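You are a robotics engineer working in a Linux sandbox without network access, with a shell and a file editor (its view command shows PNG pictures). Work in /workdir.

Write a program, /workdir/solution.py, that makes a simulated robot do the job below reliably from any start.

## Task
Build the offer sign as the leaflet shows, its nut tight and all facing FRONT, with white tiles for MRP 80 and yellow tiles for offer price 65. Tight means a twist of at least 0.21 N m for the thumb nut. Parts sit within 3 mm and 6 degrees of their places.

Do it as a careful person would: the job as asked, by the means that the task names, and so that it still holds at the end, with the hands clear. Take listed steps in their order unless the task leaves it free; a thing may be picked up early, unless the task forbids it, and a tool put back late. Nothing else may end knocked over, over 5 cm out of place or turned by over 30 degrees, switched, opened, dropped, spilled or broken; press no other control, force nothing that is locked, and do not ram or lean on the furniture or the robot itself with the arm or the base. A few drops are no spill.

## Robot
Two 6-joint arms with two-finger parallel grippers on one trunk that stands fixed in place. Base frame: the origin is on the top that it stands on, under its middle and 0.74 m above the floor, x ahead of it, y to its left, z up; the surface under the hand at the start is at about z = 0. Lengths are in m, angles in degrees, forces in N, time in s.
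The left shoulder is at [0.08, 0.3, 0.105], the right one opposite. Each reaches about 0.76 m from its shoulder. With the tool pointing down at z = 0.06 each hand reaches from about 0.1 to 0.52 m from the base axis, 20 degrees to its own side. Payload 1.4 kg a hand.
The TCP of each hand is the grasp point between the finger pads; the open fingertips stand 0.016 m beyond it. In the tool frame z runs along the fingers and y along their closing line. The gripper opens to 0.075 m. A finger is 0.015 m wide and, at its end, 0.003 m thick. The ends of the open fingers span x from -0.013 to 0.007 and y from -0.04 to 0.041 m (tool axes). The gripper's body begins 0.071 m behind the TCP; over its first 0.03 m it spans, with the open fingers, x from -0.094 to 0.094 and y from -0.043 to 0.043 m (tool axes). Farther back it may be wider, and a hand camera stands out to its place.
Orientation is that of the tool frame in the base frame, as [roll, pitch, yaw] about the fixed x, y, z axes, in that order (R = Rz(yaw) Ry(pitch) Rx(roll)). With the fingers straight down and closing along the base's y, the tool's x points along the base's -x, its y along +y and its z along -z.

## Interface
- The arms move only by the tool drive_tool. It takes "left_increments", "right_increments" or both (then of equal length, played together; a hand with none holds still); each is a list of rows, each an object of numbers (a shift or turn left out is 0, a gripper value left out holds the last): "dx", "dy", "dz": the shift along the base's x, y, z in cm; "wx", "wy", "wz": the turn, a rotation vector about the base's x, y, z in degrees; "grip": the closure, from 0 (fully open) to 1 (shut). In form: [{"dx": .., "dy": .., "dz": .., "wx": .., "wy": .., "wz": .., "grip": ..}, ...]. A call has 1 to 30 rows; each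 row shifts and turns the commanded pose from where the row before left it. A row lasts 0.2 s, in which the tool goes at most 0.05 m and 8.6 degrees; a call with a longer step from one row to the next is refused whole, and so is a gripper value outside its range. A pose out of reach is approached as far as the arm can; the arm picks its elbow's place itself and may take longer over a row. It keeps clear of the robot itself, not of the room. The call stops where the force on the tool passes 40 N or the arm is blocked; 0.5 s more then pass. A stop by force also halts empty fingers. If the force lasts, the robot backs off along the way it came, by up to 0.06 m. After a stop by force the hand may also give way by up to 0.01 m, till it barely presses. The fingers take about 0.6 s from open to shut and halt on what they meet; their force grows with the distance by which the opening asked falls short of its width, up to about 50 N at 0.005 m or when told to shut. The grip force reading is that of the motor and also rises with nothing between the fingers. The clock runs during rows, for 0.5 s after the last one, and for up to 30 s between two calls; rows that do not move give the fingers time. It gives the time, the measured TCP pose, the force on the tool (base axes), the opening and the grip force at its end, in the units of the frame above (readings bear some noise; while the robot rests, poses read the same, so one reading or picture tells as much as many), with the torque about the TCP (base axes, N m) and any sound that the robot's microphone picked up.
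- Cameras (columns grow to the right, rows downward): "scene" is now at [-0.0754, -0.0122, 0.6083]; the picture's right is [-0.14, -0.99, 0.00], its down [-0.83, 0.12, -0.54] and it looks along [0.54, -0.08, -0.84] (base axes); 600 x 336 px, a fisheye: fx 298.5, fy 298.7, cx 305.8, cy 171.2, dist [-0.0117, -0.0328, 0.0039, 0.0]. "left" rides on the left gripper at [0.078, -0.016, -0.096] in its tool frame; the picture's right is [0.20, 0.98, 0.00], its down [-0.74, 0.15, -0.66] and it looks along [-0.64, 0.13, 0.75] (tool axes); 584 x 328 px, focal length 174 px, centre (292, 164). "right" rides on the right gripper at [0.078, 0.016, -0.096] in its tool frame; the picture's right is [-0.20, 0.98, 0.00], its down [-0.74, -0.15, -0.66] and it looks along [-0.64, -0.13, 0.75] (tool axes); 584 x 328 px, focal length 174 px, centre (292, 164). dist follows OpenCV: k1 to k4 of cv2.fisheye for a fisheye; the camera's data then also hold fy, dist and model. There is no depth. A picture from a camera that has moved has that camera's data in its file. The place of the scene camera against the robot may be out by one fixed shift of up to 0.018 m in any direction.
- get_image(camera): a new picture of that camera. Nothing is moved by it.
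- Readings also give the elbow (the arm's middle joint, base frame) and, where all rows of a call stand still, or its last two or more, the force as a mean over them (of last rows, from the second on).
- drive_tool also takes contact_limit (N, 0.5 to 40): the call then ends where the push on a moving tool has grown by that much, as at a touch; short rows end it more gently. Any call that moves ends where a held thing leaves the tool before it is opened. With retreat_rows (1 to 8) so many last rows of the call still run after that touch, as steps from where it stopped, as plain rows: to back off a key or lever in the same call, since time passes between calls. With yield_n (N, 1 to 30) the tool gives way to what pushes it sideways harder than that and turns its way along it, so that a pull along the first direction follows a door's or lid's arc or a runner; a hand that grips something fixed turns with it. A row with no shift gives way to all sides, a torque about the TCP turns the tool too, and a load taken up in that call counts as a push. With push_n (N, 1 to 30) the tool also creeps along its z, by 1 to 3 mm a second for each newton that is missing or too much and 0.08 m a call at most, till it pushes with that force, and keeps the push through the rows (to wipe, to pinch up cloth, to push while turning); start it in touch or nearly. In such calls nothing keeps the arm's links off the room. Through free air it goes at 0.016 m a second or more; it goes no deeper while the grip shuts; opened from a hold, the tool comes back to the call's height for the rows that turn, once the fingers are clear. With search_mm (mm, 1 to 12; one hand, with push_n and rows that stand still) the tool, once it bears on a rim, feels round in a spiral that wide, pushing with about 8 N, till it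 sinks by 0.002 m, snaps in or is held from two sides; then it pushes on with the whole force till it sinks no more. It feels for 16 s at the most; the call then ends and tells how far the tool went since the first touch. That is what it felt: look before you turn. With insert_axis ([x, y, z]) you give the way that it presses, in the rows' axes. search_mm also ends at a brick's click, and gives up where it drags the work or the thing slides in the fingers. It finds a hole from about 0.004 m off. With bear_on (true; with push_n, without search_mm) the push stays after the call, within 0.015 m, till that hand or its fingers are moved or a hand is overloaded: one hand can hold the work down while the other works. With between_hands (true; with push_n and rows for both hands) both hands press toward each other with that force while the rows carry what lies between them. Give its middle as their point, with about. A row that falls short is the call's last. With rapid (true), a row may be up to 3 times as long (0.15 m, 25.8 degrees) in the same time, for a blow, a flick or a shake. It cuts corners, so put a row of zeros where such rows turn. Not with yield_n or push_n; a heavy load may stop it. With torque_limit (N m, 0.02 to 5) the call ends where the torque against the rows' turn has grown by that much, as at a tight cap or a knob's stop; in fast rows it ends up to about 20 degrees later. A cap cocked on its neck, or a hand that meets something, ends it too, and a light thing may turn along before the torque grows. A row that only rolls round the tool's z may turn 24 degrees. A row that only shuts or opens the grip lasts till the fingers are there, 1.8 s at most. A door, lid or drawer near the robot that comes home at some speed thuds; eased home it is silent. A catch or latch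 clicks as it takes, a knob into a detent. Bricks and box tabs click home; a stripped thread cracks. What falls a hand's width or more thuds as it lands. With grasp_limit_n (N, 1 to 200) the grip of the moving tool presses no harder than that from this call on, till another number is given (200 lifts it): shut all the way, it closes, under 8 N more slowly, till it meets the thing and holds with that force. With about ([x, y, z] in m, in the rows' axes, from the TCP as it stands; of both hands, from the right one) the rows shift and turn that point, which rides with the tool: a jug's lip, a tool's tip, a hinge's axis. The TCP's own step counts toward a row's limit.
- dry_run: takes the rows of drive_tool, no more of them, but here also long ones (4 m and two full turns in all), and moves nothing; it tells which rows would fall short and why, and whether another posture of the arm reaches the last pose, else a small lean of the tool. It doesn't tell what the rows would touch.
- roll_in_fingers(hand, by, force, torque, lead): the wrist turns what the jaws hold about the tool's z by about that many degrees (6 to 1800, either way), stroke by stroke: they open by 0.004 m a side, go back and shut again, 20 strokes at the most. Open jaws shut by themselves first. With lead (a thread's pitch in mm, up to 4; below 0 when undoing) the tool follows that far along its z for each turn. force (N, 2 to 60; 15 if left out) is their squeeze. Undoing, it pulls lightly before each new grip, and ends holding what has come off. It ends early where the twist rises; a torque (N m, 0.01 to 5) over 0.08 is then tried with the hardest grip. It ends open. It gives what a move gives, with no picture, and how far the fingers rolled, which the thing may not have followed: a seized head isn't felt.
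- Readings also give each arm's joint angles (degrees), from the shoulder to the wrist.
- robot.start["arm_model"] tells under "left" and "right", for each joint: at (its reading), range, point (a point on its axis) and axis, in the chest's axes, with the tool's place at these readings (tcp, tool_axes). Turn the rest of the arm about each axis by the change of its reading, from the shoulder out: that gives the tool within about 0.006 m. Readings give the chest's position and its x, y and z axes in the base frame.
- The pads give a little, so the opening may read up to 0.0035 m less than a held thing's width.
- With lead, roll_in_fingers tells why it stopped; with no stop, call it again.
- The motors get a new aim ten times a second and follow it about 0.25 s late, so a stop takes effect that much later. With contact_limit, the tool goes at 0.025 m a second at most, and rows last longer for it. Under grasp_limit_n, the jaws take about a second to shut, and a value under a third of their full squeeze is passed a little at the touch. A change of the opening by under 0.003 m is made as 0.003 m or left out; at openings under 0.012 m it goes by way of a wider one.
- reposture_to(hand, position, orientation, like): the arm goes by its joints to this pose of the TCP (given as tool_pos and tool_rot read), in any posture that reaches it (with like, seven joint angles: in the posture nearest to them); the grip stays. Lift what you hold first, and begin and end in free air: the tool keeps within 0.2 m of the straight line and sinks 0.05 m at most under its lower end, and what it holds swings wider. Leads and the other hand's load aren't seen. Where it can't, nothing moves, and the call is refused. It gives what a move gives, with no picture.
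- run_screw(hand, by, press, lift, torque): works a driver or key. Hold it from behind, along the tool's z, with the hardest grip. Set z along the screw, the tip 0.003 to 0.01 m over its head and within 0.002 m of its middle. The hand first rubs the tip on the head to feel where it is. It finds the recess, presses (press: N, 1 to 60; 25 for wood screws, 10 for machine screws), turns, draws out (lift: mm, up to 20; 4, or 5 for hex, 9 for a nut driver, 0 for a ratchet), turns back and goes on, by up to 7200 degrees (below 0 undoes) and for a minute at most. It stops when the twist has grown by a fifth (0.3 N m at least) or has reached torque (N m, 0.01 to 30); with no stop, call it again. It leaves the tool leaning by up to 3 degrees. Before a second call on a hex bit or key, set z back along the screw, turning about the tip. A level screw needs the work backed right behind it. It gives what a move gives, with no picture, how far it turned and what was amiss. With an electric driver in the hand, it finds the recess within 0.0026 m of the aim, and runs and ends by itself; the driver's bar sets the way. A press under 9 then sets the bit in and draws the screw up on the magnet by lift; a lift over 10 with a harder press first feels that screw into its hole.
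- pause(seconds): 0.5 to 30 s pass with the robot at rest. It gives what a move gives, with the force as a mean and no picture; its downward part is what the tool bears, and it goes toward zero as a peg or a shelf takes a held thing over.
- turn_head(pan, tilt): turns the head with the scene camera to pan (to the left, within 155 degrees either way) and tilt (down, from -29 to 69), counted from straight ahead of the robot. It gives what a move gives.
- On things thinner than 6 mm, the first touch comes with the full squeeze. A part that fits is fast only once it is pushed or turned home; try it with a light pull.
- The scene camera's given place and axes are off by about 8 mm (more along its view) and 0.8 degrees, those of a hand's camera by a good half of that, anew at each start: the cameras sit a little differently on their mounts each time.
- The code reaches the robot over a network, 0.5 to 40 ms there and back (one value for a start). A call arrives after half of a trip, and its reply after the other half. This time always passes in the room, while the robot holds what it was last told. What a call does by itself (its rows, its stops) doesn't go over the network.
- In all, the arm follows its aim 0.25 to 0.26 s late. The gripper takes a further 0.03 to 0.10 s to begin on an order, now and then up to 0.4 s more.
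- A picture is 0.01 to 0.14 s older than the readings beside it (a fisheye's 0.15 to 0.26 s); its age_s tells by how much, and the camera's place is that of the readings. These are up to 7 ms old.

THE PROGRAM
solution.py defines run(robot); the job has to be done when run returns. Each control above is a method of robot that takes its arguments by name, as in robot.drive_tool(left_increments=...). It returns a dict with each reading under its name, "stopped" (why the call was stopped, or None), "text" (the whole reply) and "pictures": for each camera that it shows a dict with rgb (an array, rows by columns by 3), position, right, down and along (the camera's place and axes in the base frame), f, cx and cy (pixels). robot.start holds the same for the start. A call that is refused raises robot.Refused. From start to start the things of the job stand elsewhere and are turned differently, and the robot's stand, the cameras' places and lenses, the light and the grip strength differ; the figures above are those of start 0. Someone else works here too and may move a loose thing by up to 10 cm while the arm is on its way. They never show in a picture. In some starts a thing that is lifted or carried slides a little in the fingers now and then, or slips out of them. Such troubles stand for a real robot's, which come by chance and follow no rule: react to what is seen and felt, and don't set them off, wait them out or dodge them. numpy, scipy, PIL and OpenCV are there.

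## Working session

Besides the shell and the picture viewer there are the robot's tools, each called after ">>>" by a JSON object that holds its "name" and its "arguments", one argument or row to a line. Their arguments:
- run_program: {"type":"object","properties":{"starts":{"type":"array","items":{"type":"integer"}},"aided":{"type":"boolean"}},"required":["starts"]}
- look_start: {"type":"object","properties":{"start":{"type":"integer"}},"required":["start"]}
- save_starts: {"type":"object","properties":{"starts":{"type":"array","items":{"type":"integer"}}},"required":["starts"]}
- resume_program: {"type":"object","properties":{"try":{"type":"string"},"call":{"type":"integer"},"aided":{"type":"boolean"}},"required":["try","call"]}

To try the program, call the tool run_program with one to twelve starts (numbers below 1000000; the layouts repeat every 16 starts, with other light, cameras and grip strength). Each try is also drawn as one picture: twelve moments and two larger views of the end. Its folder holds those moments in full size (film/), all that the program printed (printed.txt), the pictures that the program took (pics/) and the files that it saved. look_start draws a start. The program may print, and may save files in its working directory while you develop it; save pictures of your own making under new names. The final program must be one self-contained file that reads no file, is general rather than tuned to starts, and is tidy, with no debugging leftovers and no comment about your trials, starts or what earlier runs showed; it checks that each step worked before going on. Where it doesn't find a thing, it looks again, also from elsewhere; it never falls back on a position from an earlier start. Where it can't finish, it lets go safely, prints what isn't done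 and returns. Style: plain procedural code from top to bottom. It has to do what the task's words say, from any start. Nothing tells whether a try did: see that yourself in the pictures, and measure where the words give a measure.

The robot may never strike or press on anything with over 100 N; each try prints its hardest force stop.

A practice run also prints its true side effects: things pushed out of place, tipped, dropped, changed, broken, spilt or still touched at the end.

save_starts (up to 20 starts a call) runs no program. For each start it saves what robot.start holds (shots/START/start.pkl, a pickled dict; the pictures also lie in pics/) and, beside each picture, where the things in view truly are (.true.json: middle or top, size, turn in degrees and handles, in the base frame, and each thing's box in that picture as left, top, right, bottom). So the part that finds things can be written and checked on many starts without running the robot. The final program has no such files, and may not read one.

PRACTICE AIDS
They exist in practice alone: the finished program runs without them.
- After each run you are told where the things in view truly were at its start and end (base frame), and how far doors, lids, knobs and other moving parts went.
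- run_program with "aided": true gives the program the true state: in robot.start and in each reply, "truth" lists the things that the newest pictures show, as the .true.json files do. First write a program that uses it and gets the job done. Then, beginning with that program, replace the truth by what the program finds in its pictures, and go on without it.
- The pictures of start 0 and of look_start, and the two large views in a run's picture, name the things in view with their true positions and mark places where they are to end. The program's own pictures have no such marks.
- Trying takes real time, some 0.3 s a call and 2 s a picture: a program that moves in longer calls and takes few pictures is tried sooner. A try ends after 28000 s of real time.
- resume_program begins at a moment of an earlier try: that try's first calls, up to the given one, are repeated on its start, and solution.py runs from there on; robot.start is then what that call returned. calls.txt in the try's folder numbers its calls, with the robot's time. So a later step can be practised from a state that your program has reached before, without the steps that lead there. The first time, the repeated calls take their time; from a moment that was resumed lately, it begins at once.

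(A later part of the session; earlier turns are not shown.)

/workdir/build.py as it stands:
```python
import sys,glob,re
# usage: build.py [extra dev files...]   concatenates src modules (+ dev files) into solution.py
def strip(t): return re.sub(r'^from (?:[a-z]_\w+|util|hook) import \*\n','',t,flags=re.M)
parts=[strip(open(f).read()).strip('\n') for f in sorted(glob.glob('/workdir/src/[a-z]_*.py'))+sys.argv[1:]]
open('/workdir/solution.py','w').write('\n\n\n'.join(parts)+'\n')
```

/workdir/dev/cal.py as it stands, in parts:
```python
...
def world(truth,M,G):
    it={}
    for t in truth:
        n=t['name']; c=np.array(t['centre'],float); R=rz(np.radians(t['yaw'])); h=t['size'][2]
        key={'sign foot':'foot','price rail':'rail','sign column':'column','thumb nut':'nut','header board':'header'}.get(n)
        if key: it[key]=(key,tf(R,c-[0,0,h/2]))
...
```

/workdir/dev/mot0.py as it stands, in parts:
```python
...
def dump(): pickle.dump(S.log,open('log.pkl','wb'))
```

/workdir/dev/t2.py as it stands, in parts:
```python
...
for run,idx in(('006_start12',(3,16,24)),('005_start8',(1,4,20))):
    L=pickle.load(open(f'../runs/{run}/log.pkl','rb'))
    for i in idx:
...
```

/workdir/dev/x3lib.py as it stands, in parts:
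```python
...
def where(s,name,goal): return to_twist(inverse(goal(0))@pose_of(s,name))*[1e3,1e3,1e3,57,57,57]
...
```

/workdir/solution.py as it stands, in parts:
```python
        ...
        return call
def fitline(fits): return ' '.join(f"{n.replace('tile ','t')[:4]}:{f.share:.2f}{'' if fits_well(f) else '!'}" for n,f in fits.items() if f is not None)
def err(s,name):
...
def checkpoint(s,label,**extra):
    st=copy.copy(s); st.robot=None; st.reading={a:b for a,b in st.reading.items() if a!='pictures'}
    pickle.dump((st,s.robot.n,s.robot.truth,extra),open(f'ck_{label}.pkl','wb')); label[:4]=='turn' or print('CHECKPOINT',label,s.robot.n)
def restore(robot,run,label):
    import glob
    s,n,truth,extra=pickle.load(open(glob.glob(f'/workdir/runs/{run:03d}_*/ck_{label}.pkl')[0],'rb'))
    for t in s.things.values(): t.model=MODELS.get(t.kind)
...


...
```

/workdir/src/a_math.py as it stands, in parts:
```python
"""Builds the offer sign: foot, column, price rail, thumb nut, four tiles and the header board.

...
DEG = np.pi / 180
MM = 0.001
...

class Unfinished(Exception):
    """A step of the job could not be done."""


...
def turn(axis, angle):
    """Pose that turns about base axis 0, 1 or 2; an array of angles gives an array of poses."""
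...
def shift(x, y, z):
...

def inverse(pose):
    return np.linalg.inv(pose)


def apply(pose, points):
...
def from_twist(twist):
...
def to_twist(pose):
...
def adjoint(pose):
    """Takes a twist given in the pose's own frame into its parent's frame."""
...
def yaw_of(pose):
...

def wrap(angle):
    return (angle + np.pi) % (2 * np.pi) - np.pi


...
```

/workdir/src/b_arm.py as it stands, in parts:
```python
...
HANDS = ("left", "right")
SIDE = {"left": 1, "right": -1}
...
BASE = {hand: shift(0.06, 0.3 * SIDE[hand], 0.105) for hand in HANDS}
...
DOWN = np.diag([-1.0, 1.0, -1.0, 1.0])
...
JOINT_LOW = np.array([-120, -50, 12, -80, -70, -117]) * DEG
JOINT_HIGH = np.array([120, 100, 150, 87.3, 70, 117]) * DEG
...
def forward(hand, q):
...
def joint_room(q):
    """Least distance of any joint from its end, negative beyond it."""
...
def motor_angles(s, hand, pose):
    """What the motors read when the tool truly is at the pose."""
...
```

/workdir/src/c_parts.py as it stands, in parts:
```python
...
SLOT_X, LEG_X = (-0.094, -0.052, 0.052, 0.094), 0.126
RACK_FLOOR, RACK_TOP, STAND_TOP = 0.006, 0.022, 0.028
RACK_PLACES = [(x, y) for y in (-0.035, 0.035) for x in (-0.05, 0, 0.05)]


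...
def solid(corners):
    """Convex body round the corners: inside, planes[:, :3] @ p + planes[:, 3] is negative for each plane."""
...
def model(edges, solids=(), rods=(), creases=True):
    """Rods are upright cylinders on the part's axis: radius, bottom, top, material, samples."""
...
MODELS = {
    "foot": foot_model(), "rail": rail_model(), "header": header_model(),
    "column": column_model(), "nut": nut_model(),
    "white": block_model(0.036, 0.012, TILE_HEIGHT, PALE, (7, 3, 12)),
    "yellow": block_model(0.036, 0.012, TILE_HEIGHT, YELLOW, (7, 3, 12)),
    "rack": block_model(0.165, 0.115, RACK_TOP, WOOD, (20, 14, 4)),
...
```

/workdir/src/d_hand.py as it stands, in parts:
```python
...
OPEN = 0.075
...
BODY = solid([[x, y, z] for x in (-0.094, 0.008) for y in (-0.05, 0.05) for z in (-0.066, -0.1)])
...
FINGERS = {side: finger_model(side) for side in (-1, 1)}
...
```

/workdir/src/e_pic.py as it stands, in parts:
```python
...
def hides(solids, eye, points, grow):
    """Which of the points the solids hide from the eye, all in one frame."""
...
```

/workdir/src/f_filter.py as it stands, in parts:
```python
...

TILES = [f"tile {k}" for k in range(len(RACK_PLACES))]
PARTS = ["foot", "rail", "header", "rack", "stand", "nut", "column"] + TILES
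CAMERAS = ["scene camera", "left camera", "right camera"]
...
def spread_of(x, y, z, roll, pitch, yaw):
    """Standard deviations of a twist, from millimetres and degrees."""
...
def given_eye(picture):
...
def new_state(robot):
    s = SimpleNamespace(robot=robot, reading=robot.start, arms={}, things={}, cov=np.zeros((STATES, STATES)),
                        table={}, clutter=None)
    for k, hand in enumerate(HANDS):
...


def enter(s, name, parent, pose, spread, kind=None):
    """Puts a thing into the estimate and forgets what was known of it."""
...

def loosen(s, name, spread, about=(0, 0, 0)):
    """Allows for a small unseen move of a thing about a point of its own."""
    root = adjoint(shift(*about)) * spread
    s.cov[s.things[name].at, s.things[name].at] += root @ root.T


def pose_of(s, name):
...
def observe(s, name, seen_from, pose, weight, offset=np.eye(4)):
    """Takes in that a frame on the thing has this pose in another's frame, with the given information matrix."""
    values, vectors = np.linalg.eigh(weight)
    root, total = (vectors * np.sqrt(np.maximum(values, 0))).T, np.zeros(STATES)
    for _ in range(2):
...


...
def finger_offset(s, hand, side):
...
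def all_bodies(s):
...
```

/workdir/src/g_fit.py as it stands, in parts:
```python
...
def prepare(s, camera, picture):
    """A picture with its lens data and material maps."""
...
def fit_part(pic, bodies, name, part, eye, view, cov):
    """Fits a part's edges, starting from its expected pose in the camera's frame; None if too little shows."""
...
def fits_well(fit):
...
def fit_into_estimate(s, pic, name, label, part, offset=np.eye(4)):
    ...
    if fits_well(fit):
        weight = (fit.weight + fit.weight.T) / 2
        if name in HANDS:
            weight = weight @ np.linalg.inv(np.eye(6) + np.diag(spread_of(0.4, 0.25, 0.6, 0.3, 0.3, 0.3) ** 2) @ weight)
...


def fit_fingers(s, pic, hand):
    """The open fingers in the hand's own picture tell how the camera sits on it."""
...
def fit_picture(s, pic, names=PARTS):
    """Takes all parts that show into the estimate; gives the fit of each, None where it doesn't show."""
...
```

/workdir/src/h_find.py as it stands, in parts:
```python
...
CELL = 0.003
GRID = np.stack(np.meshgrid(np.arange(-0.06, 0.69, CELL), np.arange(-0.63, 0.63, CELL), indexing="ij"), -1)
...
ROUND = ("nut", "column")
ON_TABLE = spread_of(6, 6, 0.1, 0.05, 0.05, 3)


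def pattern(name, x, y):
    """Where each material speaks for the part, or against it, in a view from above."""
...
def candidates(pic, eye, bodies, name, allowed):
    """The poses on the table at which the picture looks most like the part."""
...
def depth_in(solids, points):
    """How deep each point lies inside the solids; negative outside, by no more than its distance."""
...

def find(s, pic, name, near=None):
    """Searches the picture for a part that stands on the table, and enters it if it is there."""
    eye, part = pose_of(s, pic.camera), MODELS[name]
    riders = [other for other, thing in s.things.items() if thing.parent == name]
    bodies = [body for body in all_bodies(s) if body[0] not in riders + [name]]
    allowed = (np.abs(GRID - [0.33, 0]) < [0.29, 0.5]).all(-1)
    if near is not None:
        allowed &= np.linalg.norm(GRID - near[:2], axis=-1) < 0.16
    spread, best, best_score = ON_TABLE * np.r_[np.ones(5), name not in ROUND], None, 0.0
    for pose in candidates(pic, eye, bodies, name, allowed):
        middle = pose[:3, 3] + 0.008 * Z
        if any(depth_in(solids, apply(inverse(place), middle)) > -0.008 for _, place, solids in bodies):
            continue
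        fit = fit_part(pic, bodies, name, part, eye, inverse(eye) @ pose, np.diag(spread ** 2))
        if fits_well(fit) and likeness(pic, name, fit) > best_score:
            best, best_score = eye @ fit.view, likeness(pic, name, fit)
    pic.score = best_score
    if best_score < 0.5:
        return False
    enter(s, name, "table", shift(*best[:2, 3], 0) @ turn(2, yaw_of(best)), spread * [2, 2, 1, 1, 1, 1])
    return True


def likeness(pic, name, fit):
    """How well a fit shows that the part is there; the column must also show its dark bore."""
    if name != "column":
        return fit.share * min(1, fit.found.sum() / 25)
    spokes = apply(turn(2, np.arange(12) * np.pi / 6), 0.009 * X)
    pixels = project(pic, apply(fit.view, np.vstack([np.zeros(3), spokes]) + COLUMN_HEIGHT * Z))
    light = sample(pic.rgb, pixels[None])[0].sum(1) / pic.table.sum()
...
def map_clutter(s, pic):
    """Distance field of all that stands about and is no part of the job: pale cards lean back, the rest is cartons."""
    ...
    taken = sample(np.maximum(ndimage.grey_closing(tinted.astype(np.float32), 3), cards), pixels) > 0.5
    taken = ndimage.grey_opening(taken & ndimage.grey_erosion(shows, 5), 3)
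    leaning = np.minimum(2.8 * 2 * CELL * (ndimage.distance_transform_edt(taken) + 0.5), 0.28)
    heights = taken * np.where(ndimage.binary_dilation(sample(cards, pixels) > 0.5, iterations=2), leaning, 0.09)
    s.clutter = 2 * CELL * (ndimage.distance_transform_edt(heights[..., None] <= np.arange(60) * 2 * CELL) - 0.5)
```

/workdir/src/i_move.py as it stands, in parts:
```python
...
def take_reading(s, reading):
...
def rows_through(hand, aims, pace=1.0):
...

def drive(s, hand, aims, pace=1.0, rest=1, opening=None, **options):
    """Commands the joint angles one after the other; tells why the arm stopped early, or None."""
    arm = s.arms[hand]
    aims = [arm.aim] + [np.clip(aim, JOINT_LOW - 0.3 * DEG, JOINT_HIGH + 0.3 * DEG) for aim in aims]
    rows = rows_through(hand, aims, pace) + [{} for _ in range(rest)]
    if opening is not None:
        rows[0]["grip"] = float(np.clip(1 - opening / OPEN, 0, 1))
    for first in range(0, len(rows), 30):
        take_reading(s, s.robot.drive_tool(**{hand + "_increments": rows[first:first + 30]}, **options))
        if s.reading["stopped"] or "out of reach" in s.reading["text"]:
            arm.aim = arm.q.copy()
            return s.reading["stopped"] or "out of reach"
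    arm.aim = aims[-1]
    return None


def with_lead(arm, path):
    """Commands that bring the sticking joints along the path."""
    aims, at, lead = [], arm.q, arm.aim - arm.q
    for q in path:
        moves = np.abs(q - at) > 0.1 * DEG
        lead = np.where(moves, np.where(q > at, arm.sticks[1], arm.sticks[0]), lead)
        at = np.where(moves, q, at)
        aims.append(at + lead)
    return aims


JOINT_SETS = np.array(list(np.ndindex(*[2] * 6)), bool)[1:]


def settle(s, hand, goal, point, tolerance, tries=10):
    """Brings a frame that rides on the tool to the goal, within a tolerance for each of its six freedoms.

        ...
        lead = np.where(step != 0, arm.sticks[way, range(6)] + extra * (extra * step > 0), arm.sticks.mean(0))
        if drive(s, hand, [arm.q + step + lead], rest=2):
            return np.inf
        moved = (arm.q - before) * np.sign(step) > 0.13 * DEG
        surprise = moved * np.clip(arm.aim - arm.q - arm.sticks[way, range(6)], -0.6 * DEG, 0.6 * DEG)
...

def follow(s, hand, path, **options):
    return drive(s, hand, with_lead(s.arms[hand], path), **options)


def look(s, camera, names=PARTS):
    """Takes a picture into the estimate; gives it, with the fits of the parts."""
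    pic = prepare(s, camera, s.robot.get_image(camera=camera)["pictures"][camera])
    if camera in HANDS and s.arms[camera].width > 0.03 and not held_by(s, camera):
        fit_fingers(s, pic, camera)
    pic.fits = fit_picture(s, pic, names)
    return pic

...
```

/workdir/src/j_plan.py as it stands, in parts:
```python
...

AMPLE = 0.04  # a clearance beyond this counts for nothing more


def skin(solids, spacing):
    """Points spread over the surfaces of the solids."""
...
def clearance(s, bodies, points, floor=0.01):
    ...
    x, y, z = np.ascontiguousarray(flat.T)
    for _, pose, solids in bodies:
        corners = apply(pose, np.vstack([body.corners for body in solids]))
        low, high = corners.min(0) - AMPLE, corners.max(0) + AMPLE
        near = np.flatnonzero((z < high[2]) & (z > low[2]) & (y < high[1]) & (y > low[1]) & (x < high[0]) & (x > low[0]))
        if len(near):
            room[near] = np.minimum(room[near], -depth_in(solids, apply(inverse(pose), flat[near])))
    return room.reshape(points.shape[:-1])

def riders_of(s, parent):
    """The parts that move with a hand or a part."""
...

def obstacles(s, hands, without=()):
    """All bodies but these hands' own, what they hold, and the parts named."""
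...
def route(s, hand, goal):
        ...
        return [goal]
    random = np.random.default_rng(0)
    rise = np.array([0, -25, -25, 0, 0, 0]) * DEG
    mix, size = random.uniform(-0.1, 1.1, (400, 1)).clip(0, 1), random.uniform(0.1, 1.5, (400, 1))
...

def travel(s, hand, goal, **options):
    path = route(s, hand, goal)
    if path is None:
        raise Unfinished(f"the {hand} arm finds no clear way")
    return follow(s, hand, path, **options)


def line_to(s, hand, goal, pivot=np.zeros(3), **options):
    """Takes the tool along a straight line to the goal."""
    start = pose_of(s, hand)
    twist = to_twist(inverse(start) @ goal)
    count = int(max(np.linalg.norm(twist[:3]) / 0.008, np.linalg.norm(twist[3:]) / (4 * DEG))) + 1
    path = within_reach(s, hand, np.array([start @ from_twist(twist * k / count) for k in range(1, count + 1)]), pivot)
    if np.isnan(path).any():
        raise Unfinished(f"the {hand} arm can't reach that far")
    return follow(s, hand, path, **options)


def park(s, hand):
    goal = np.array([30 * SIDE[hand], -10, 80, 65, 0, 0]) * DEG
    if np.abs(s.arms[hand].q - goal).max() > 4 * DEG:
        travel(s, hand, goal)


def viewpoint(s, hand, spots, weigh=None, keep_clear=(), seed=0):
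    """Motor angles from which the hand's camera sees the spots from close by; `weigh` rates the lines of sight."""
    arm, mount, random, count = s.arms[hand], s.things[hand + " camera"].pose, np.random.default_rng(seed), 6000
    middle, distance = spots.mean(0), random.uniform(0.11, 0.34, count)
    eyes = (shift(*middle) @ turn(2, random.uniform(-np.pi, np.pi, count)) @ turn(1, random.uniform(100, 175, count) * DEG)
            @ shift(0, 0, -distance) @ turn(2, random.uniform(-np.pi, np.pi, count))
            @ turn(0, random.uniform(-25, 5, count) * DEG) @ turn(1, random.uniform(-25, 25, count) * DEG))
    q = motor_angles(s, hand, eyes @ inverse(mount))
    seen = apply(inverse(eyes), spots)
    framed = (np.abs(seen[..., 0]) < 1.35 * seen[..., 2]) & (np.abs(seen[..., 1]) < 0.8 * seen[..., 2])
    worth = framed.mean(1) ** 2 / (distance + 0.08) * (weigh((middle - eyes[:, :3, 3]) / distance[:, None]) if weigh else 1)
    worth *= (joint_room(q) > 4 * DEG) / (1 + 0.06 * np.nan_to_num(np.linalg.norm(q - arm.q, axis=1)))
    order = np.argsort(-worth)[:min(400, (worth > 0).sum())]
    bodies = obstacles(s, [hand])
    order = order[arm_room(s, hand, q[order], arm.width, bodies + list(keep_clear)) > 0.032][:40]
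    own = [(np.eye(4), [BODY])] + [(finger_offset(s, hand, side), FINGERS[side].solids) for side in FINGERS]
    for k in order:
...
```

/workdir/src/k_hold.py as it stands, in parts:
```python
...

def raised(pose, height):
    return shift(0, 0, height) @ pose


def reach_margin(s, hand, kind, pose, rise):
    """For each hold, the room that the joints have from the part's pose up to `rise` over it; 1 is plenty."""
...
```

```bash
cd /workdir; cp -r src dev/src_w3; python - <<'EOF'
import re
def sub(f,a,b,n=1):
    t=open('src/'+f).read(); assert a in t,(f,a); open('src/'+f,'w').write(t.replace(a,b) if n==0 else t.replace(a,b,n))
sub('a_math.py','''class Unfinished(Exception):
    """A step of the job could not be done."""''','''class Setback(Exception):
    """An attempt at a step of the job has failed."""''')
sub('a_math.py','''def inverse(pose):''','''def raised(pose, height):
    return shift(0, 0, height) @ pose


def inverse(pose):''')
sub('a_math.py','''def wrap(angle):''','''def on_table(pose):
    return shift(*pose[:2, 3], 0) @ turn(2, yaw_of(pose))


def wrap(angle):''')
sub('c_parts.py','''RACK_PLACES = [(x, y) for y in (-0.035, 0.035) for x in (-0.05, 0, 0.05)]
''','''TILES = [f"tile {k}" for k in range(6)]
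# What stands in each holder: name, kind and place.
RIDERS = {"stand": [("header", "header", (0, 0, 0.006))],
          "rack": [(name, ("white", "yellow")[k // 3], (0.05 * (k % 3 - 1), 0.07 * (k // 3 - 0.5), 0.006))
                   for k, name in enumerate(TILES)]}
''')
sub('c_parts.py','RACK_FLOOR, RACK_TOP, STAND_TOP = 0.006, 0.022, 0.028','RACK_TOP, STAND_TOP = 0.022, 0.028')
open('src/c_parts.py','a').write('''

def with_riders(name):
    """A part together with all that stands in it at first, as one model."""
    pieces = [(MODELS[kind], place) for _, kind, place in RIDERS.get(name, ())]
    if not pieces:
        return MODELS[name]
    return model(np.vstack([MODELS[name].edges] + [part.edges + np.r_[place, np.zeros(11)] for part, place in pieces]),
                 MODELS[name].solids + [solid(body.corners + place) for part, place in pieces for body in part.solids])
''')
sub('f_filter.py','''TILES = [f"tile {k}" for k in range(len(RACK_PLACES))]
PARTS = ["foot", "rail", "header", "rack", "stand", "nut", "column"] + TILES''','''PARTS = ["foot", "rail", "rack", "stand", "header", "nut", "column"] + TILES''')
sub('f_filter.py','''table={}, clutter=None)''','''random=np.random.default_rng(0), table={}, heights=0, clutter=None, last_seen={})''')
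sub('f_filter.py','''def loosen(s, name, spread, about=(0, 0, 0)):
    """Allows for a small unseen move of a thing about a point of its own."""
    root = adjoint(shift(*about)) * spread
    s.cov[s.things[name].at, s.things[name].at] += root @ root.T
''','''def loosen(s, name, spread, frame=np.eye(4)):
    """Allows for a small unseen move of a thing, in a frame that is given in its own."""
    root = adjoint(frame) * spread
    s.cov[s.things[name].at, s.things[name].at] += root @ root.T


def forget(s, name):
    s.last_seen[name] = pose_of(s, name)
    del s.things[name]


def parent_of(s, name):
    return s.things[name].parent if name in s.things else None


def held_by(s, hand):
    return next((name for name in PARTS if parent_of(s, name) == hand), None)


def riders_of(s, parent):
    """The parts that move with a hand or a part."""
    direct = [name for name in PARTS if parent_of(s, name) == parent]
    return direct + [name for rider in direct for name in riders_of(s, rider)]
''')
sub('f_filter.py','''    root, total = (vectors''','''    root, total = (vectors''')
sub('f_filter.py','''    values, vectors = np.linalg.eigh(weight)''','''    values, vectors = np.linalg.eigh((weight + weight.T) / 2)''')
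sub('g_fit.py','''        weight = (fit.weight + fit.weight.T) / 2
''','''        weight = fit.weight
''')
# find
t=open('src/h_find.py').read()
a=t.index('def find('); b=t.index('def likeness')
t=t[:a]+'''def find(s, pic, name, near=None):
    """The best fit of a part that stands on the table, anywhere or near a pose; None if the picture shows none."""
    eye, part = pose_of(s, pic.camera), with_riders(name)
    bodies = [body for body in all_bodies(s) if body[0] not in riders_of(s, name) + [name]]
    allowed = (np.abs(GRID - [0.33, 0]) < [0.29, 0.5]).all(-1)
    if near is not None:
        allowed &= np.linalg.norm(GRID - near[:2, 3], axis=-1) < 0.14
    spread, best, best_score = ON_TABLE * np.r_[np.ones(5), name not in ROUND], None, LEAST_LIKENESS.get(name, 0.5)
    for pose in candidates(pic, eye, bodies, name, allowed):
        middle = pose[:3, 3] + 0.008 * Z
        if any(depth_in(solids, apply(inverse(place), middle)) > -0.008 for _, place, solids in bodies):
            continue
        for flip in (0, np.pi) if name == "rack" else (0,):
            fit = fit_part(pic, bodies, name, part, eye, inverse(eye) @ pose @ turn(2, flip), np.diag(spread ** 2))
            if fits_well(fit) and likeness(pic, name, fit) > best_score:
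                best, best_score = fit, likeness(pic, name, fit)
    return best


def enter_found(s, pic, name, fit):
    pose = on_table(pose_of(s, pic.camera) @ fit.view)
    enter(s, name, "table", pose, spread_of(60, 60, 0.1, 0.05, 0.05, 20 * (name not in ROUND)))
    rough = np.linalg.inv(np.eye(6) + np.diag(spread_of(2, 2, 4, 2, 2, 1) ** 2) @ fit.weight)
    observe(s, name, pic.camera, fit.measured, fit.weight @ rough)
    for rider, kind, place in RIDERS.get(name, ()):
        enter(s, rider, name, shift(*place), IN_HOLDER[name], kind)


'''+t[b:]
t=t.replace('''ON_TABLE = spread_of(6, 6, 0.1, 0.05, 0.05, 3)
''','''ON_TABLE = spread_of(6, 6, 0.1, 0.05, 0.05, 3)
IN_HOLDER = {"rack": spread_of(0.4, 0.4, 0.2, 1, 0.3, 0.7), "stand": spread_of(0.7, 0.7, 0.2, 2.5, 0.1, 0.3)}
LEAST_LIKENESS = {"nut": 0.72}
''')
t=t.replace('''    taken = ndimage.grey_opening(taken & ndimage.grey_erosion(shows, 5), 3)
''','''    shows = ndimage.grey_erosion(shows, 5)
    taken = ndimage.grey_opening(taken & shows, 3)
''').replace('''    s.clutter = 2 * CELL * (ndimage.distance_transform_edt(heights[..., None] <=''','''    s.heights = np.where(shows, heights, s.heights)
    s.clutter = 2 * CELL * (ndimage.distance_transform_edt(s.heights[..., None] <=''')
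open('src/h_find.py','w').write(t)
# moves
t=open('src/i_move.py').read()
a=t.index('def drive('); b=t.index('def with_lead')
t=t[:a]+'''def drive(s, hand, aims, pace=1.0, rest=1, opening=None, **options):
    """Commands the joint angles one after the other."""
    arm, load = s.arms[hand], held_by(s, hand)
    if np.isnan(aims).any():
        raise Setback(f"the {hand} arm can't reach that far")
    aims = [arm.aim] + [np.clip(aim, JOINT_LOW - 0.3 * DEG, JOINT_HIGH + 0.3 * DEG) for aim in aims]
    rows = rows_through(hand, aims, pace) + [{} for _ in range(rest)]
    if opening is not None:
        rows[0]["grip"] = float(1 - opening / OPEN)
    for first in range(0, len(rows), 30):
        take_reading(s, s.robot.drive_tool(**{hand + "_increments": rows[first:first + 30]}, **options))
        trouble = s.reading["stopped"] or ("out of reach" in s.reading["text"] and "out of reach")
        if load and arm.width < 0.003:
            forget(s, load)
            trouble = f"the {load} slipped out"
        if trouble:
            arm.aim = arm.q.copy()
            raise Setback(f"the {hand} arm stopped: {trouble}")
    arm.aim = aims[-1]


def set_opening(s, hand, opening, **options):
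    take_reading(s, s.robot.drive_tool(**{hand + "_increments": [{"grip": float(1 - opening / OPEN)}]}, **options))


def relax(s, hand):
    """Takes the command back to where the arm is, so that it no longer presses on anything."""
    arm = s.arms[hand]
    drive(s, hand, [arm.q + arm.sticks.mean(0)], pace=0.3)


'''+t[b:]
t=t.replace('''        if drive(s, hand, [arm.q + step + lead], rest=2):
            return np.inf
''','''        drive(s, hand, [arm.q + step + lead], rest=2)
''')
a=t.index('def follow(')
t=t[:a]+'''def follow(s, hand, path, **options):
    drive(s, hand, with_lead(s.arms[hand], path), **options)


def follow_freely(s, hand, path, **options):
    """A move through free air; where the joints come to rest also corrects the record of the command."""
    arm = s.arms[hand]
    last = path[-1] - ([arm.q] + list(path))[-2]
    follow(s, hand, path, rest=2, **options)
    arm.aim = arm.aim - 0.5 * (np.abs(last) > DEG) * (path[-1] - arm.q)
'''
t=t.replace('''    aims, at, lead = [], arm.q, arm.aim - arm.q
''','''    if np.isnan(path).any():
        raise Setback("a pose is out of reach")
    aims, at, lead = [], arm.q, arm.aim - arm.q
''').replace('''    if np.isnan(aims).any():
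        raise Setback(f"the {hand} arm can't reach that far")
''','')
open('src/i_move.py','w').write(t)
# plan
t=open('src/j_plan.py').read()
a=t.index('def riders_of'); b=t.index('def obstacles')
t=t[:a]+t[b:]
t=t.replace('''    for _, pose, solids in bodies:
        corners = apply(pose, np.vstack([body.corners for body in solids]))
        low, high = corners.min(0) - AMPLE, corners.max(0) + AMPLE
''','''    for name, pose, solids in bodies:
        corners, berth = apply(pose, np.vstack([body.corners for body in solids])), ARM_BERTH * name.startswith(HANDS)
        low, high = corners.min(0) - AMPLE - berth, corners.max(0) + AMPLE + berth
''').replace('''-depth_in(solids, apply(inverse(pose), flat[near])))''','''-depth_in(solids, apply(inverse(pose), flat[near])) - berth)''')
t=t.replace('''AMPLE = 0.04  # a clearance beyond this counts for nothing more
''','''AMPLE = 0.04  # a clearance beyond this counts for nothing more
ARM_BERTH = 0.025  # extra room that one arm leaves the other
PARKED = {hand: np.array([30 * SIDE[hand], -10, 80, 65, 0, 0]) * DEG for hand in HANDS}
''')
t=t.replace('''    random = np.random.default_rng(0)
    rise =''','''    random, rise = s.random,''')
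a=t.index('def travel(')
t=t[:a]+'''def travel(s, hand, goal, **options):
    path = None if np.isnan(goal).any() else route(s, hand, goal)
    if path is None:
        raise Setback(f"the {hand} arm finds no clear way")
    follow_freely(s, hand, path, **options)


def line_to(s, hand, goal, pivot=np.zeros(3), **options):
    """Takes the tool along a straight line to the goal."""
    start = pose_of(s, hand)
    twist = to_twist(inverse(start) @ goal)
    count = int(max(np.linalg.norm(twist[:3]) / 0.008, np.linalg.norm(twist[3:]) / (4 * DEG))) + 1
    poses = np.array([start @ from_twist(twist * k / count) for k in range(1, count + 1)])
    follow(s, hand, within_reach(s, hand, poses, pivot), **options)


def park(s, *hands):
    for hand in hands:
        if np.abs(s.arms[hand].q - PARKED[hand]).max() > 4 * DEG:
            travel(s, hand, PARKED[hand])


def viewpoints(s, hand, spots, weigh, keep_clear=()):
    """Worth and motor angles of postures in which the hand's camera sees the spots; `weigh` rates the lines of sight."""
    def angles(low, high):
        return s.random.uniform(low, high, 8000) * DEG

    arm, mount, middle = s.arms[hand], s.things[hand + " camera"].pose, spots.mean(0)
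    azimuth = np.arctan2(*(middle - BASE[hand][:3, 3])[1::-1])
    eyes = (turn(2, azimuth + angles(-30, 30)) @ turn(1, angles(-75, 25)) @ turn(0, angles(-55, 55))
            @ turn(2, angles(-110, 110)) @ DOWN @ mount)
    sight = (eyes @ turn(0, angles(-5, 28)) @ turn(1, angles(-35, 35)))[:, :3, 2]
    distance = s.random.uniform(0.11, 0.4, len(eyes))
    eyes[:, :3, 3] = middle - distance[:, None] * sight
    q, seen = motor_angles(s, hand, eyes @ inverse(mount)), apply(inverse(eyes), spots)
    framed = (np.abs(seen[..., 0]) < 1.4 * seen[..., 2]) & (np.abs(seen[..., 1]) < 0.85 * seen[..., 2])
    worth = framed.mean(1) ** 2 * weigh(sight) * (joint_room(q) > 4 * DEG) / (distance + 0.08)
    worth /= 1 + 0.06 * np.nan_to_num(np.linalg.norm(q - arm.q, axis=1))
    ranked, bodies, clear = np.argsort(-worth)[:(worth > 0).sum()], obstacles(s, [hand]), []
    while len(ranked) and len(clear) < 40:
        batch, ranked = ranked[:150], ranked[150:]
        clear += list(batch[arm_room(s, hand, q[batch], arm.width, bodies + list(keep_clear)) > 0.03])
    own = [(np.eye(4), [BODY])] + [(finger_offset(s, hand, side), FINGERS[side].solids) for side in FINGERS]
    for k in clear[:70]:
        shows = framed[k]
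        for pose, solids in [body[1:] for body in bodies] + [(eyes[k] @ inverse(mount) @ a, b) for a, b in own]:
            shows = shows & ~hides(solids, apply(inverse(pose), eyes[k, :3, 3]), apply(inverse(pose), spots), -1 * MM)
        worth[k] *= (shows.sum() / framed[k].sum()) ** 2
    return [(worth[k], hand, q[k]) for k in clear[:70]]


def go_to_view(s, hands, spots, weigh, keep_clear=()):
    """Brings the camera of one of the hands to where it sees the spots best; gives that hand, or None."""
    views = [view for hand in hands for view in viewpoints(s, hand, spots, weigh, keep_clear)]
    for _, hand, goal in sorted(views, key=lambda view: -view[0])[:5]:
        path = route(s, hand, goal)
        if path is not None:
            follow_freely(s, hand, path)
            return hand
    return None
'''
open('src/j_plan.py','w').write(t)
EOF
rm src/k_hold.py
cat > src/k_seek.py <<'EOF'
from j_plan import *
# ---------------------------------------------------------------- keeping track of the table

LOOSE = ("foot", "rail", "nut", "column")


def differs(a, b, distance, angle):
    return np.linalg.norm((a - b)[:3, 3]) > distance or abs(wrap(yaw_of(a) - yaw_of(b))) > angle


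def catch_up(s, pic, name):
    """Seeks a loose part near its last place, and enters it anew if it has been moved; tells whether it has."""
    before = pose_of(s, name)
    fit = find(s, pic, name, before)
    if fit is None or likeness(pic, name, fit) < 0.65:
        return False
    now = pose_of(s, pic.camera) @ fit.view
    if name == "rail" and now[:2, 0] @ before[:2, 0] < 0:
        now, fit = now @ turn(2, np.pi), turned_round(fit)
    if not differs(now, before, 0.012, np.pi if name in ROUND else 6 * DEG):
        return False
    enter_found(s, pic, name, fit)
    note("moved", name, to_twist(inverse(before) @ now))
    return True


def turned_round(fit):
    """The same fit for a part that looks alike from both sides, with its front the other way."""
    half = turn(2, np.pi)
    return SimpleNamespace(view=fit.view @ half, measured=fit.measured @ half,
                           weight=adjoint(half) @ fit.weight @ adjoint(half))


def look(s, camera):
    """Takes a picture into the estimate; gives it, with the fits of the parts and the names of those that have moved."""
    pic = prepare(s, camera, s.robot.get_image(camera=camera)["pictures"][camera])
    if camera in HANDS and s.arms[camera].width > 0.03 and not held_by(s, camera):
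        fit_fingers(s, pic, camera)
    pic.fits = fit_picture(s, pic, [name for name in PARTS if camera in HANDS or name not in TILES + ["header"]])
    pic.moved = [name for name in LOOSE if parent_of(s, name) == "table" and pic.fits[name] is not None
                 and pic.fits[name].share < 0.8 and catch_up(s, pic, name)]
    pic.fits.update(fit_picture(s, pic, pic.moved))
    note(s, pic)
    return pic


def find_missing(s, pic):
    for name in ("rack", "stand") + LOOSE:
        fit = None if name in s.things else find(s, pic, name)
        if fit is not None:
            towards_rack = name != "stand" or (pose_of(s, pic.camera) @ fit.view)[1, 1] > 0
            enter_found(s, pic, name, fit if towards_rack else turned_round(fit))
            note("found", name, round(likeness(pic, name, fit), 2), s)


def check_table(s):
    """Looks over the whole table with both arms out of the way."""
    park(s, *HANDS)
    pic = look(s, "scene")
    find_missing(s, pic)
    map_clutter(s, pic)


def from_above(sight):
    return -sight[:, 2]


def survey(s):
    """Finds all parts from the head, then gets to know each arm's errors from a few looks of its own."""
    for hand in HANDS:
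        follow_freely(s, hand, [np.array([0, 5, 70, 65, 0, 0]) * DEG, PARKED[hand]])
    s.robot.turn_head(pan=0, tilt=60)
    picture = s.robot.get_image(camera="scene")["pictures"]["scene"]
    enter(s, "scene camera", "table", given_eye(picture), spread_of(10, 10, 14, 0.8, 0.8, 0.8))
    pic = prepare(s, "scene", picture)
    find_missing(s, pic)
    fit_picture(s, pic, ("rack", "stand") + LOOSE)
    map_clutter(s, pic)
    for hand in HANDS:
        for azimuth, wrist, lean, roll in ((-45, 80, 0, 0), (-25, 65, 15, 30)):
            side = SIDE[hand]
            travel(s, hand, np.array([azimuth * side, 0, 70, wrist, lean * side, roll * side]) * DEG)
            find_missing(s, look(s, hand))
        park(s, hand)
    check_table(s)
EOF
cat > dev/hook.py <<'EOF'
# ---- development logging
import pickle, copy, time
np.set_printoptions(precision=2,suppress=True,linewidth=200)
TN={'sign foot':'foot','price rail':'rail','sign column':'column','thumb nut':'nut','header board':'header'}
for _k,_n in enumerate(['zero','three','eight','five','six','seven']): TN[_n+' tile']='tile %d'%_k
U=np.array([1e3,1e3,1e3,57.3,57.3,57.3])
def truth_poses(truth):
    out={}
    for t in truth or []:
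        if t['name'] in TN:
            c=t['centre']; out[TN[t['name']]]=shift(c[0],c[1],c[2]-t['size'][2]/2)@turn(2,t['yaw']*DEG)
    return out
def freeze(s):
    st=copy.copy(s); st.robot=None; st.clutter=None; st.reading={a:b for a,b in st.reading.items() if a!='pictures'}
    st.things={a:SimpleNamespace(**{**vars(b),'model':None}) for a,b in st.things.items()}
    return pickle.dumps(st)
SPY=[None]
class Spy:
    def __init__(self,robot):
        self.robot=robot; self.start=robot.start; self.Refused=robot.Refused; self.n=0; self.s=None; self.truth={}; self.log=open('log.pkl','wb'); self.notes=open('notes.txt','w'); SPY[0]=self; self.t0=time.time()
    def __getattr__(self,name):
        def call(**k):
            state=freeze(self.s) if name=='get_image' and self.s is not None else None
            r=getattr(self.robot,name)(**k); self.n+=1
            self.truth.update(truth_poses(r.get('truth')))
            rr=dict(r)
            if rr.get('pictures'): rr['pictures']={c:{**p,'rgb':cv2.imencode('.png',p['rgb'])[1]} for c,p in rr['pictures'].items()}
            pickle.dump(dict(n=self.n,name=name,args=k,reply=rr,state=state),self.log); self.log.flush()
            return r
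        return call
def fitline(fits): return ' '.join(f"{n.replace('tile ','t')[:4]}:{f.share:.2f}{'' if fits_well(f) else '!'}" for n,f in fits.items() if f is not None)
def err(s,name):
    T=SPY[0].truth.get(name)
    if T is None or name not in s.things: return None
    P=pose_of(s,name); return np.r_[(P[:3,3]-T[:3,3])*1e3,wrap(yaw_of(P)-yaw_of(T))/DEG*(name not in ROUND)].round(1)
def short(s,h):
    r=s.reading; return f"F={np.array(r.get(h+'_mean force',r[h+'_wrist_force'])).round(1)} T={r[h+'_ft_torque']} w={r[h+'_width']*1e3:.1f}"
def note(*a):
    out=[]
    for x in a:
        if isinstance(x,SimpleNamespace) and hasattr(x,'fits'): out.append('   look '+x.camera[:5]+' '+fitline(x.fits))
        elif isinstance(x,SimpleNamespace) and hasattr(x,'arms'):
            if len(a)>1 and isinstance(a[1],str) and a[1] in PARTS: out.append(f'err {err(x,a[1])}')
            if len(a)>1 and isinstance(a[1],str) and a[1] in HANDS: out.append(short(x,a[1]))
        elif isinstance(x,np.ndarray) and x.shape==(6,): out.append(str((x*U).round(1)))
        elif isinstance(x,np.ndarray) and x.shape==(4,4): out.append(str((to_twist(x)*U).round(1)))
        elif isinstance(x,float): out.append(f'{x:.3g}')
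        else: out.append(str(x))
    p=SPY[0]
    if p is None: print(*out)
    else: print(f'#{p.n} {time.time()-p.t0:.0f}s',*out,file=p.notes,flush=True)
def checkpoint(s,label):
    open(f'ck_{label}.pkl','wb').write(pickle.dumps((freeze(s),s.robot.n,s.robot.truth))); note('CHECKPOINT',label)
def thaw(data):
    s=pickle.loads(data)
    for t in s.things.values(): t.model=MODELS.get(t.kind)
    if np.ndim(s.heights): s.clutter=2*CELL*(ndimage.distance_transform_edt(s.heights[...,None]<=np.arange(60)*2*CELL)-0.5)
    return s
def restore(robot,run,label):
    import glob
    data,n,truth=pickle.load(open(glob.glob(f'/workdir/runs/{run}/ck_{label}.pkl')[0],'rb'))
    s=thaw(data); s.robot=Spy(robot); s.robot.n=n; s.robot.truth=truth; s.robot.s=s
    return s
def dev_state(robot):
    robot=Spy(robot); s=new_state(robot); robot.s=s; return s
EOF
cat > dev/util.py <<'EOF'
import sys,pickle,time,glob,re,os
from mont import mont
_src=[re.sub(r'^from (?:[a-z]_\w+) import \*\n','',open(f).read(),flags=re.M) for f in sorted(glob.glob('/workdir/src/[a-z]_*.py'))+['/workdir/dev/hook.py']]
for _f,_t in zip(sorted(glob.glob('/workdir/src/[a-z]_*.py'))+['/workdir/dev/hook.py'],_src): exec(compile(('\n' if 'a_math' not in _f and 'hook' not in _f else '')+_t,_f,'exec'))
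def overlay(pic,fits,scale=2):
    im=cv2.resize(pic.rgb.astype(np.uint8),None,fx=scale,fy=scale,interpolation=cv2.INTER_CUBIC)
    for n,f in fits.items():
        if f is None: continue
        ok=fits_well(f)
        for p,g in zip(f.edges.pixel,f.found):
            p=(p+0.5)*scale-0.5
            cv2.circle(im,(int(p[0]*16),int(p[1]*16)),16,((0,255,255) if g else (0,0,255)) if ok else ((255,160,0) if g else (255,0,255)),-1,cv2.LINE_AA,4)
    return im
def folder(run):
    run=str(run); a,_,b=run.partition('/')
    return sorted(glob.glob(f'/workdir/runs/{int(a):03d}_start{b or "*"}'))[0]
def load(run):
    f=open(folder(run)+'/log.pkl','rb'); L=[]
    while True:
        try: L.append(pickle.load(f))
        except (EOFError,pickle.UnpicklingError): return L
def picture(item):
    (c,p),=item['reply']['pictures'].items(); return c,{**p,'rgb':cv2.imdecode(p['rgb'],1)}
def state(item): return thaw(item['state'])
def ck(run,label): return thaw(pickle.load(open(folder(run)+f'/ck_{label}.pkl','rb'))[0])
EOF
cat > dev/y1.py <<'EOF'
def run(robot):
    s=dev_state(robot)
    try:
        survey(s)
        for n in ('foot','rail','nut','column','header','tile 0','tile 5'): note('after survey',n,s)
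        checkpoint(s,'survey')
        spots=np.vstack([apply(pose_of(s,n),[[x,-.006,z] for x in(-.012,.012) for z in(.028,.056)]) for n in TILES]); ax=pose_of(s,'rack')[:3,1]
        h=go_to_view(s,HANDS,spots,lambda d:np.maximum(d@ax,0)); note('view',h); look(s,h); park(s,h)
        P=pose_of(s,'rail'); spots=apply(P,[[x,y,.03] for x in np.linspace(-.11,.11,6) for y in(-.014,.014)])
        h=go_to_view(s,HANDS,spots,lambda d:np.abs(d@P[:3,1])); note('view',h); look(s,h); park(s,h)
        check_table(s)
        for n in ('foot','rail','nut','column','header','tile 0','tile 5'): note('at end',n,s)
        checkpoint(s,'end')
    except Setback as e: print('SETBACK',e)
EOF
python build.py dev/hook.py dev/y1.py; cd dev; python - <<'EOF'
from util import *
for h in HANDS:
  for azimuth, wrist, lean, roll in ((-45, 80, 0, 0), (-25, 65, 15, 30)):
    side=SIDE[h]; T=forward(h,np.array([azimuth * side, 0, 70, wrist, lean * side, roll * side]) * DEG)
    d=T[:3,:3]@[-.64,.13*side,.75]; e=apply(T,[.078,0,-.096]); print(h,T[:3,3],e,d,e-d*e[2]/d[2])
print(forward('left',PARKED['left'])[:3,3])
EOF
```

```text
left [0.28 0.08 0.28] [0.2  0.16 0.32] [ 0.75 -0.57 -0.33] [ 0.93 -0.39  0.  ]
left [0.39 0.12 0.31] [0.32 0.22 0.32] [ 0.66 -0.74 -0.04] [ 6.17 -6.36  0.  ]
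right [ 0.28 -0.08  0.28] [ 0.2  -0.16  0.32] [ 0.75  0.57 -0.33] [0.93 0.39 0.  ]
right [ 0.39 -0.12  0.31] [ 0.32 -0.22  0.32] [ 0.66  0.74 -0.04] [6.17 6.36 0.  ]
[0.34 0.46 0.3 ]
```

```bash
cd /workdir/dev; python - <<'EOF'
from util import *
h='left'; side=1
for q in ((-45,-10,100,83,0,0),(-45,0,88,83,0,0),(-50,0,88,83,-10,-10),(-20,5,82,80,10,40),(-20,5,82,80,-10,-40),(-25,0,85,80,-15,35),(-25,0,85,80,15,35),(-25,0,85,80,15,-35),(-25,0,85,80,-15,-35)):
    T=forward(h,np.array(q)*DEG)
    d=T[:3,:3]@[-.64,.13*side,.75]; e=apply(T,[.078,0,-.096]); print(q,T[:3,3],e,d,e-d*e[2]/d[2])
EOF
```

```text
(-45, -10, 100, 83, 0, 0) [0.2  0.16 0.18] [0.14 0.22 0.27] [ 0.61 -0.42 -0.67] [0.38 0.05 0.  ]
(-45, 0, 88, 83, 0, 0) [0.24 0.12 0.19] [0.18 0.18 0.28] [ 0.62 -0.44 -0.64] [ 0.44 -0.01  0.  ]
(-50, 0, 88, 83, -10, -10) [0.24 0.12 0.19] [0.16 0.17 0.27] [ 0.74 -0.31 -0.59] [0.5  0.02 0.  ]
(-20, 5, 82, 80, 10, 40) [0.35 0.19 0.2 ] [0.3  0.28 0.27] [ 0.52 -0.65 -0.54] [ 0.56 -0.04  0.  ]
(-20, 5, 82, 80, -10, -40) [0.35 0.2  0.2 ] [0.25 0.16 0.27] [ 0.73  0.41 -0.54] [0.61 0.36 0.  ]
(-25, 0, 85, 80, -15, 35) [0.35 0.24 0.22] [0.27 0.3  0.3 ] [ 0.69 -0.38 -0.61] [0.61 0.1  0.  ]
(-25, 0, 85, 80, 15, 35) [0.31 0.16 0.21] [0.27 0.26 0.27] [ 0.49 -0.72 -0.48] [ 0.54 -0.15  0.  ]
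(-25, 0, 85, 80, 15, -35) [0.29 0.12 0.22] [0.2  0.14 0.3 ] [ 0.7  -0.04 -0.7 ] [0.51 0.12 0.  ]
(-25, 0, 85, 80, -15, -35) [0.33 0.2  0.21] [0.22 0.17 0.27] [ 0.81  0.34 -0.46] [0.69 0.37 0.  ]
```

```bash
cd /workdir; python - <<'EOF'
t=open('src/k_seek.py').read()
t=t.replace('''        for azimuth, wrist, lean, roll in ((-45, 80, 0, 0), (-25, 65, 15, 30)):
            side = SIDE[hand]
            travel(s, hand, np.array([azimuth * side, 0, 70, wrist, lean * side, roll * side]) * DEG)
''','''        for posture in OVERVIEWS:
            travel(s, hand, posture * np.array([SIDE[hand], 1, 1, 1, SIDE[hand], SIDE[hand]]))
''').replace('''LOOSE = ("foot", "rail", "nut", "column")
''','''LOOSE = ("foot", "rail", "nut", "column")
OVERVIEWS = np.array([[-50, -10, 97, 83, 0, 0], [-20, -8, 93, 82, 15, 35]]) * DEG  # postures of the left arm
''')
open('src/k_seek.py','w').write(t)
EOF
python build.py dev/hook.py dev/y1.py
```

```text
(no output)
```

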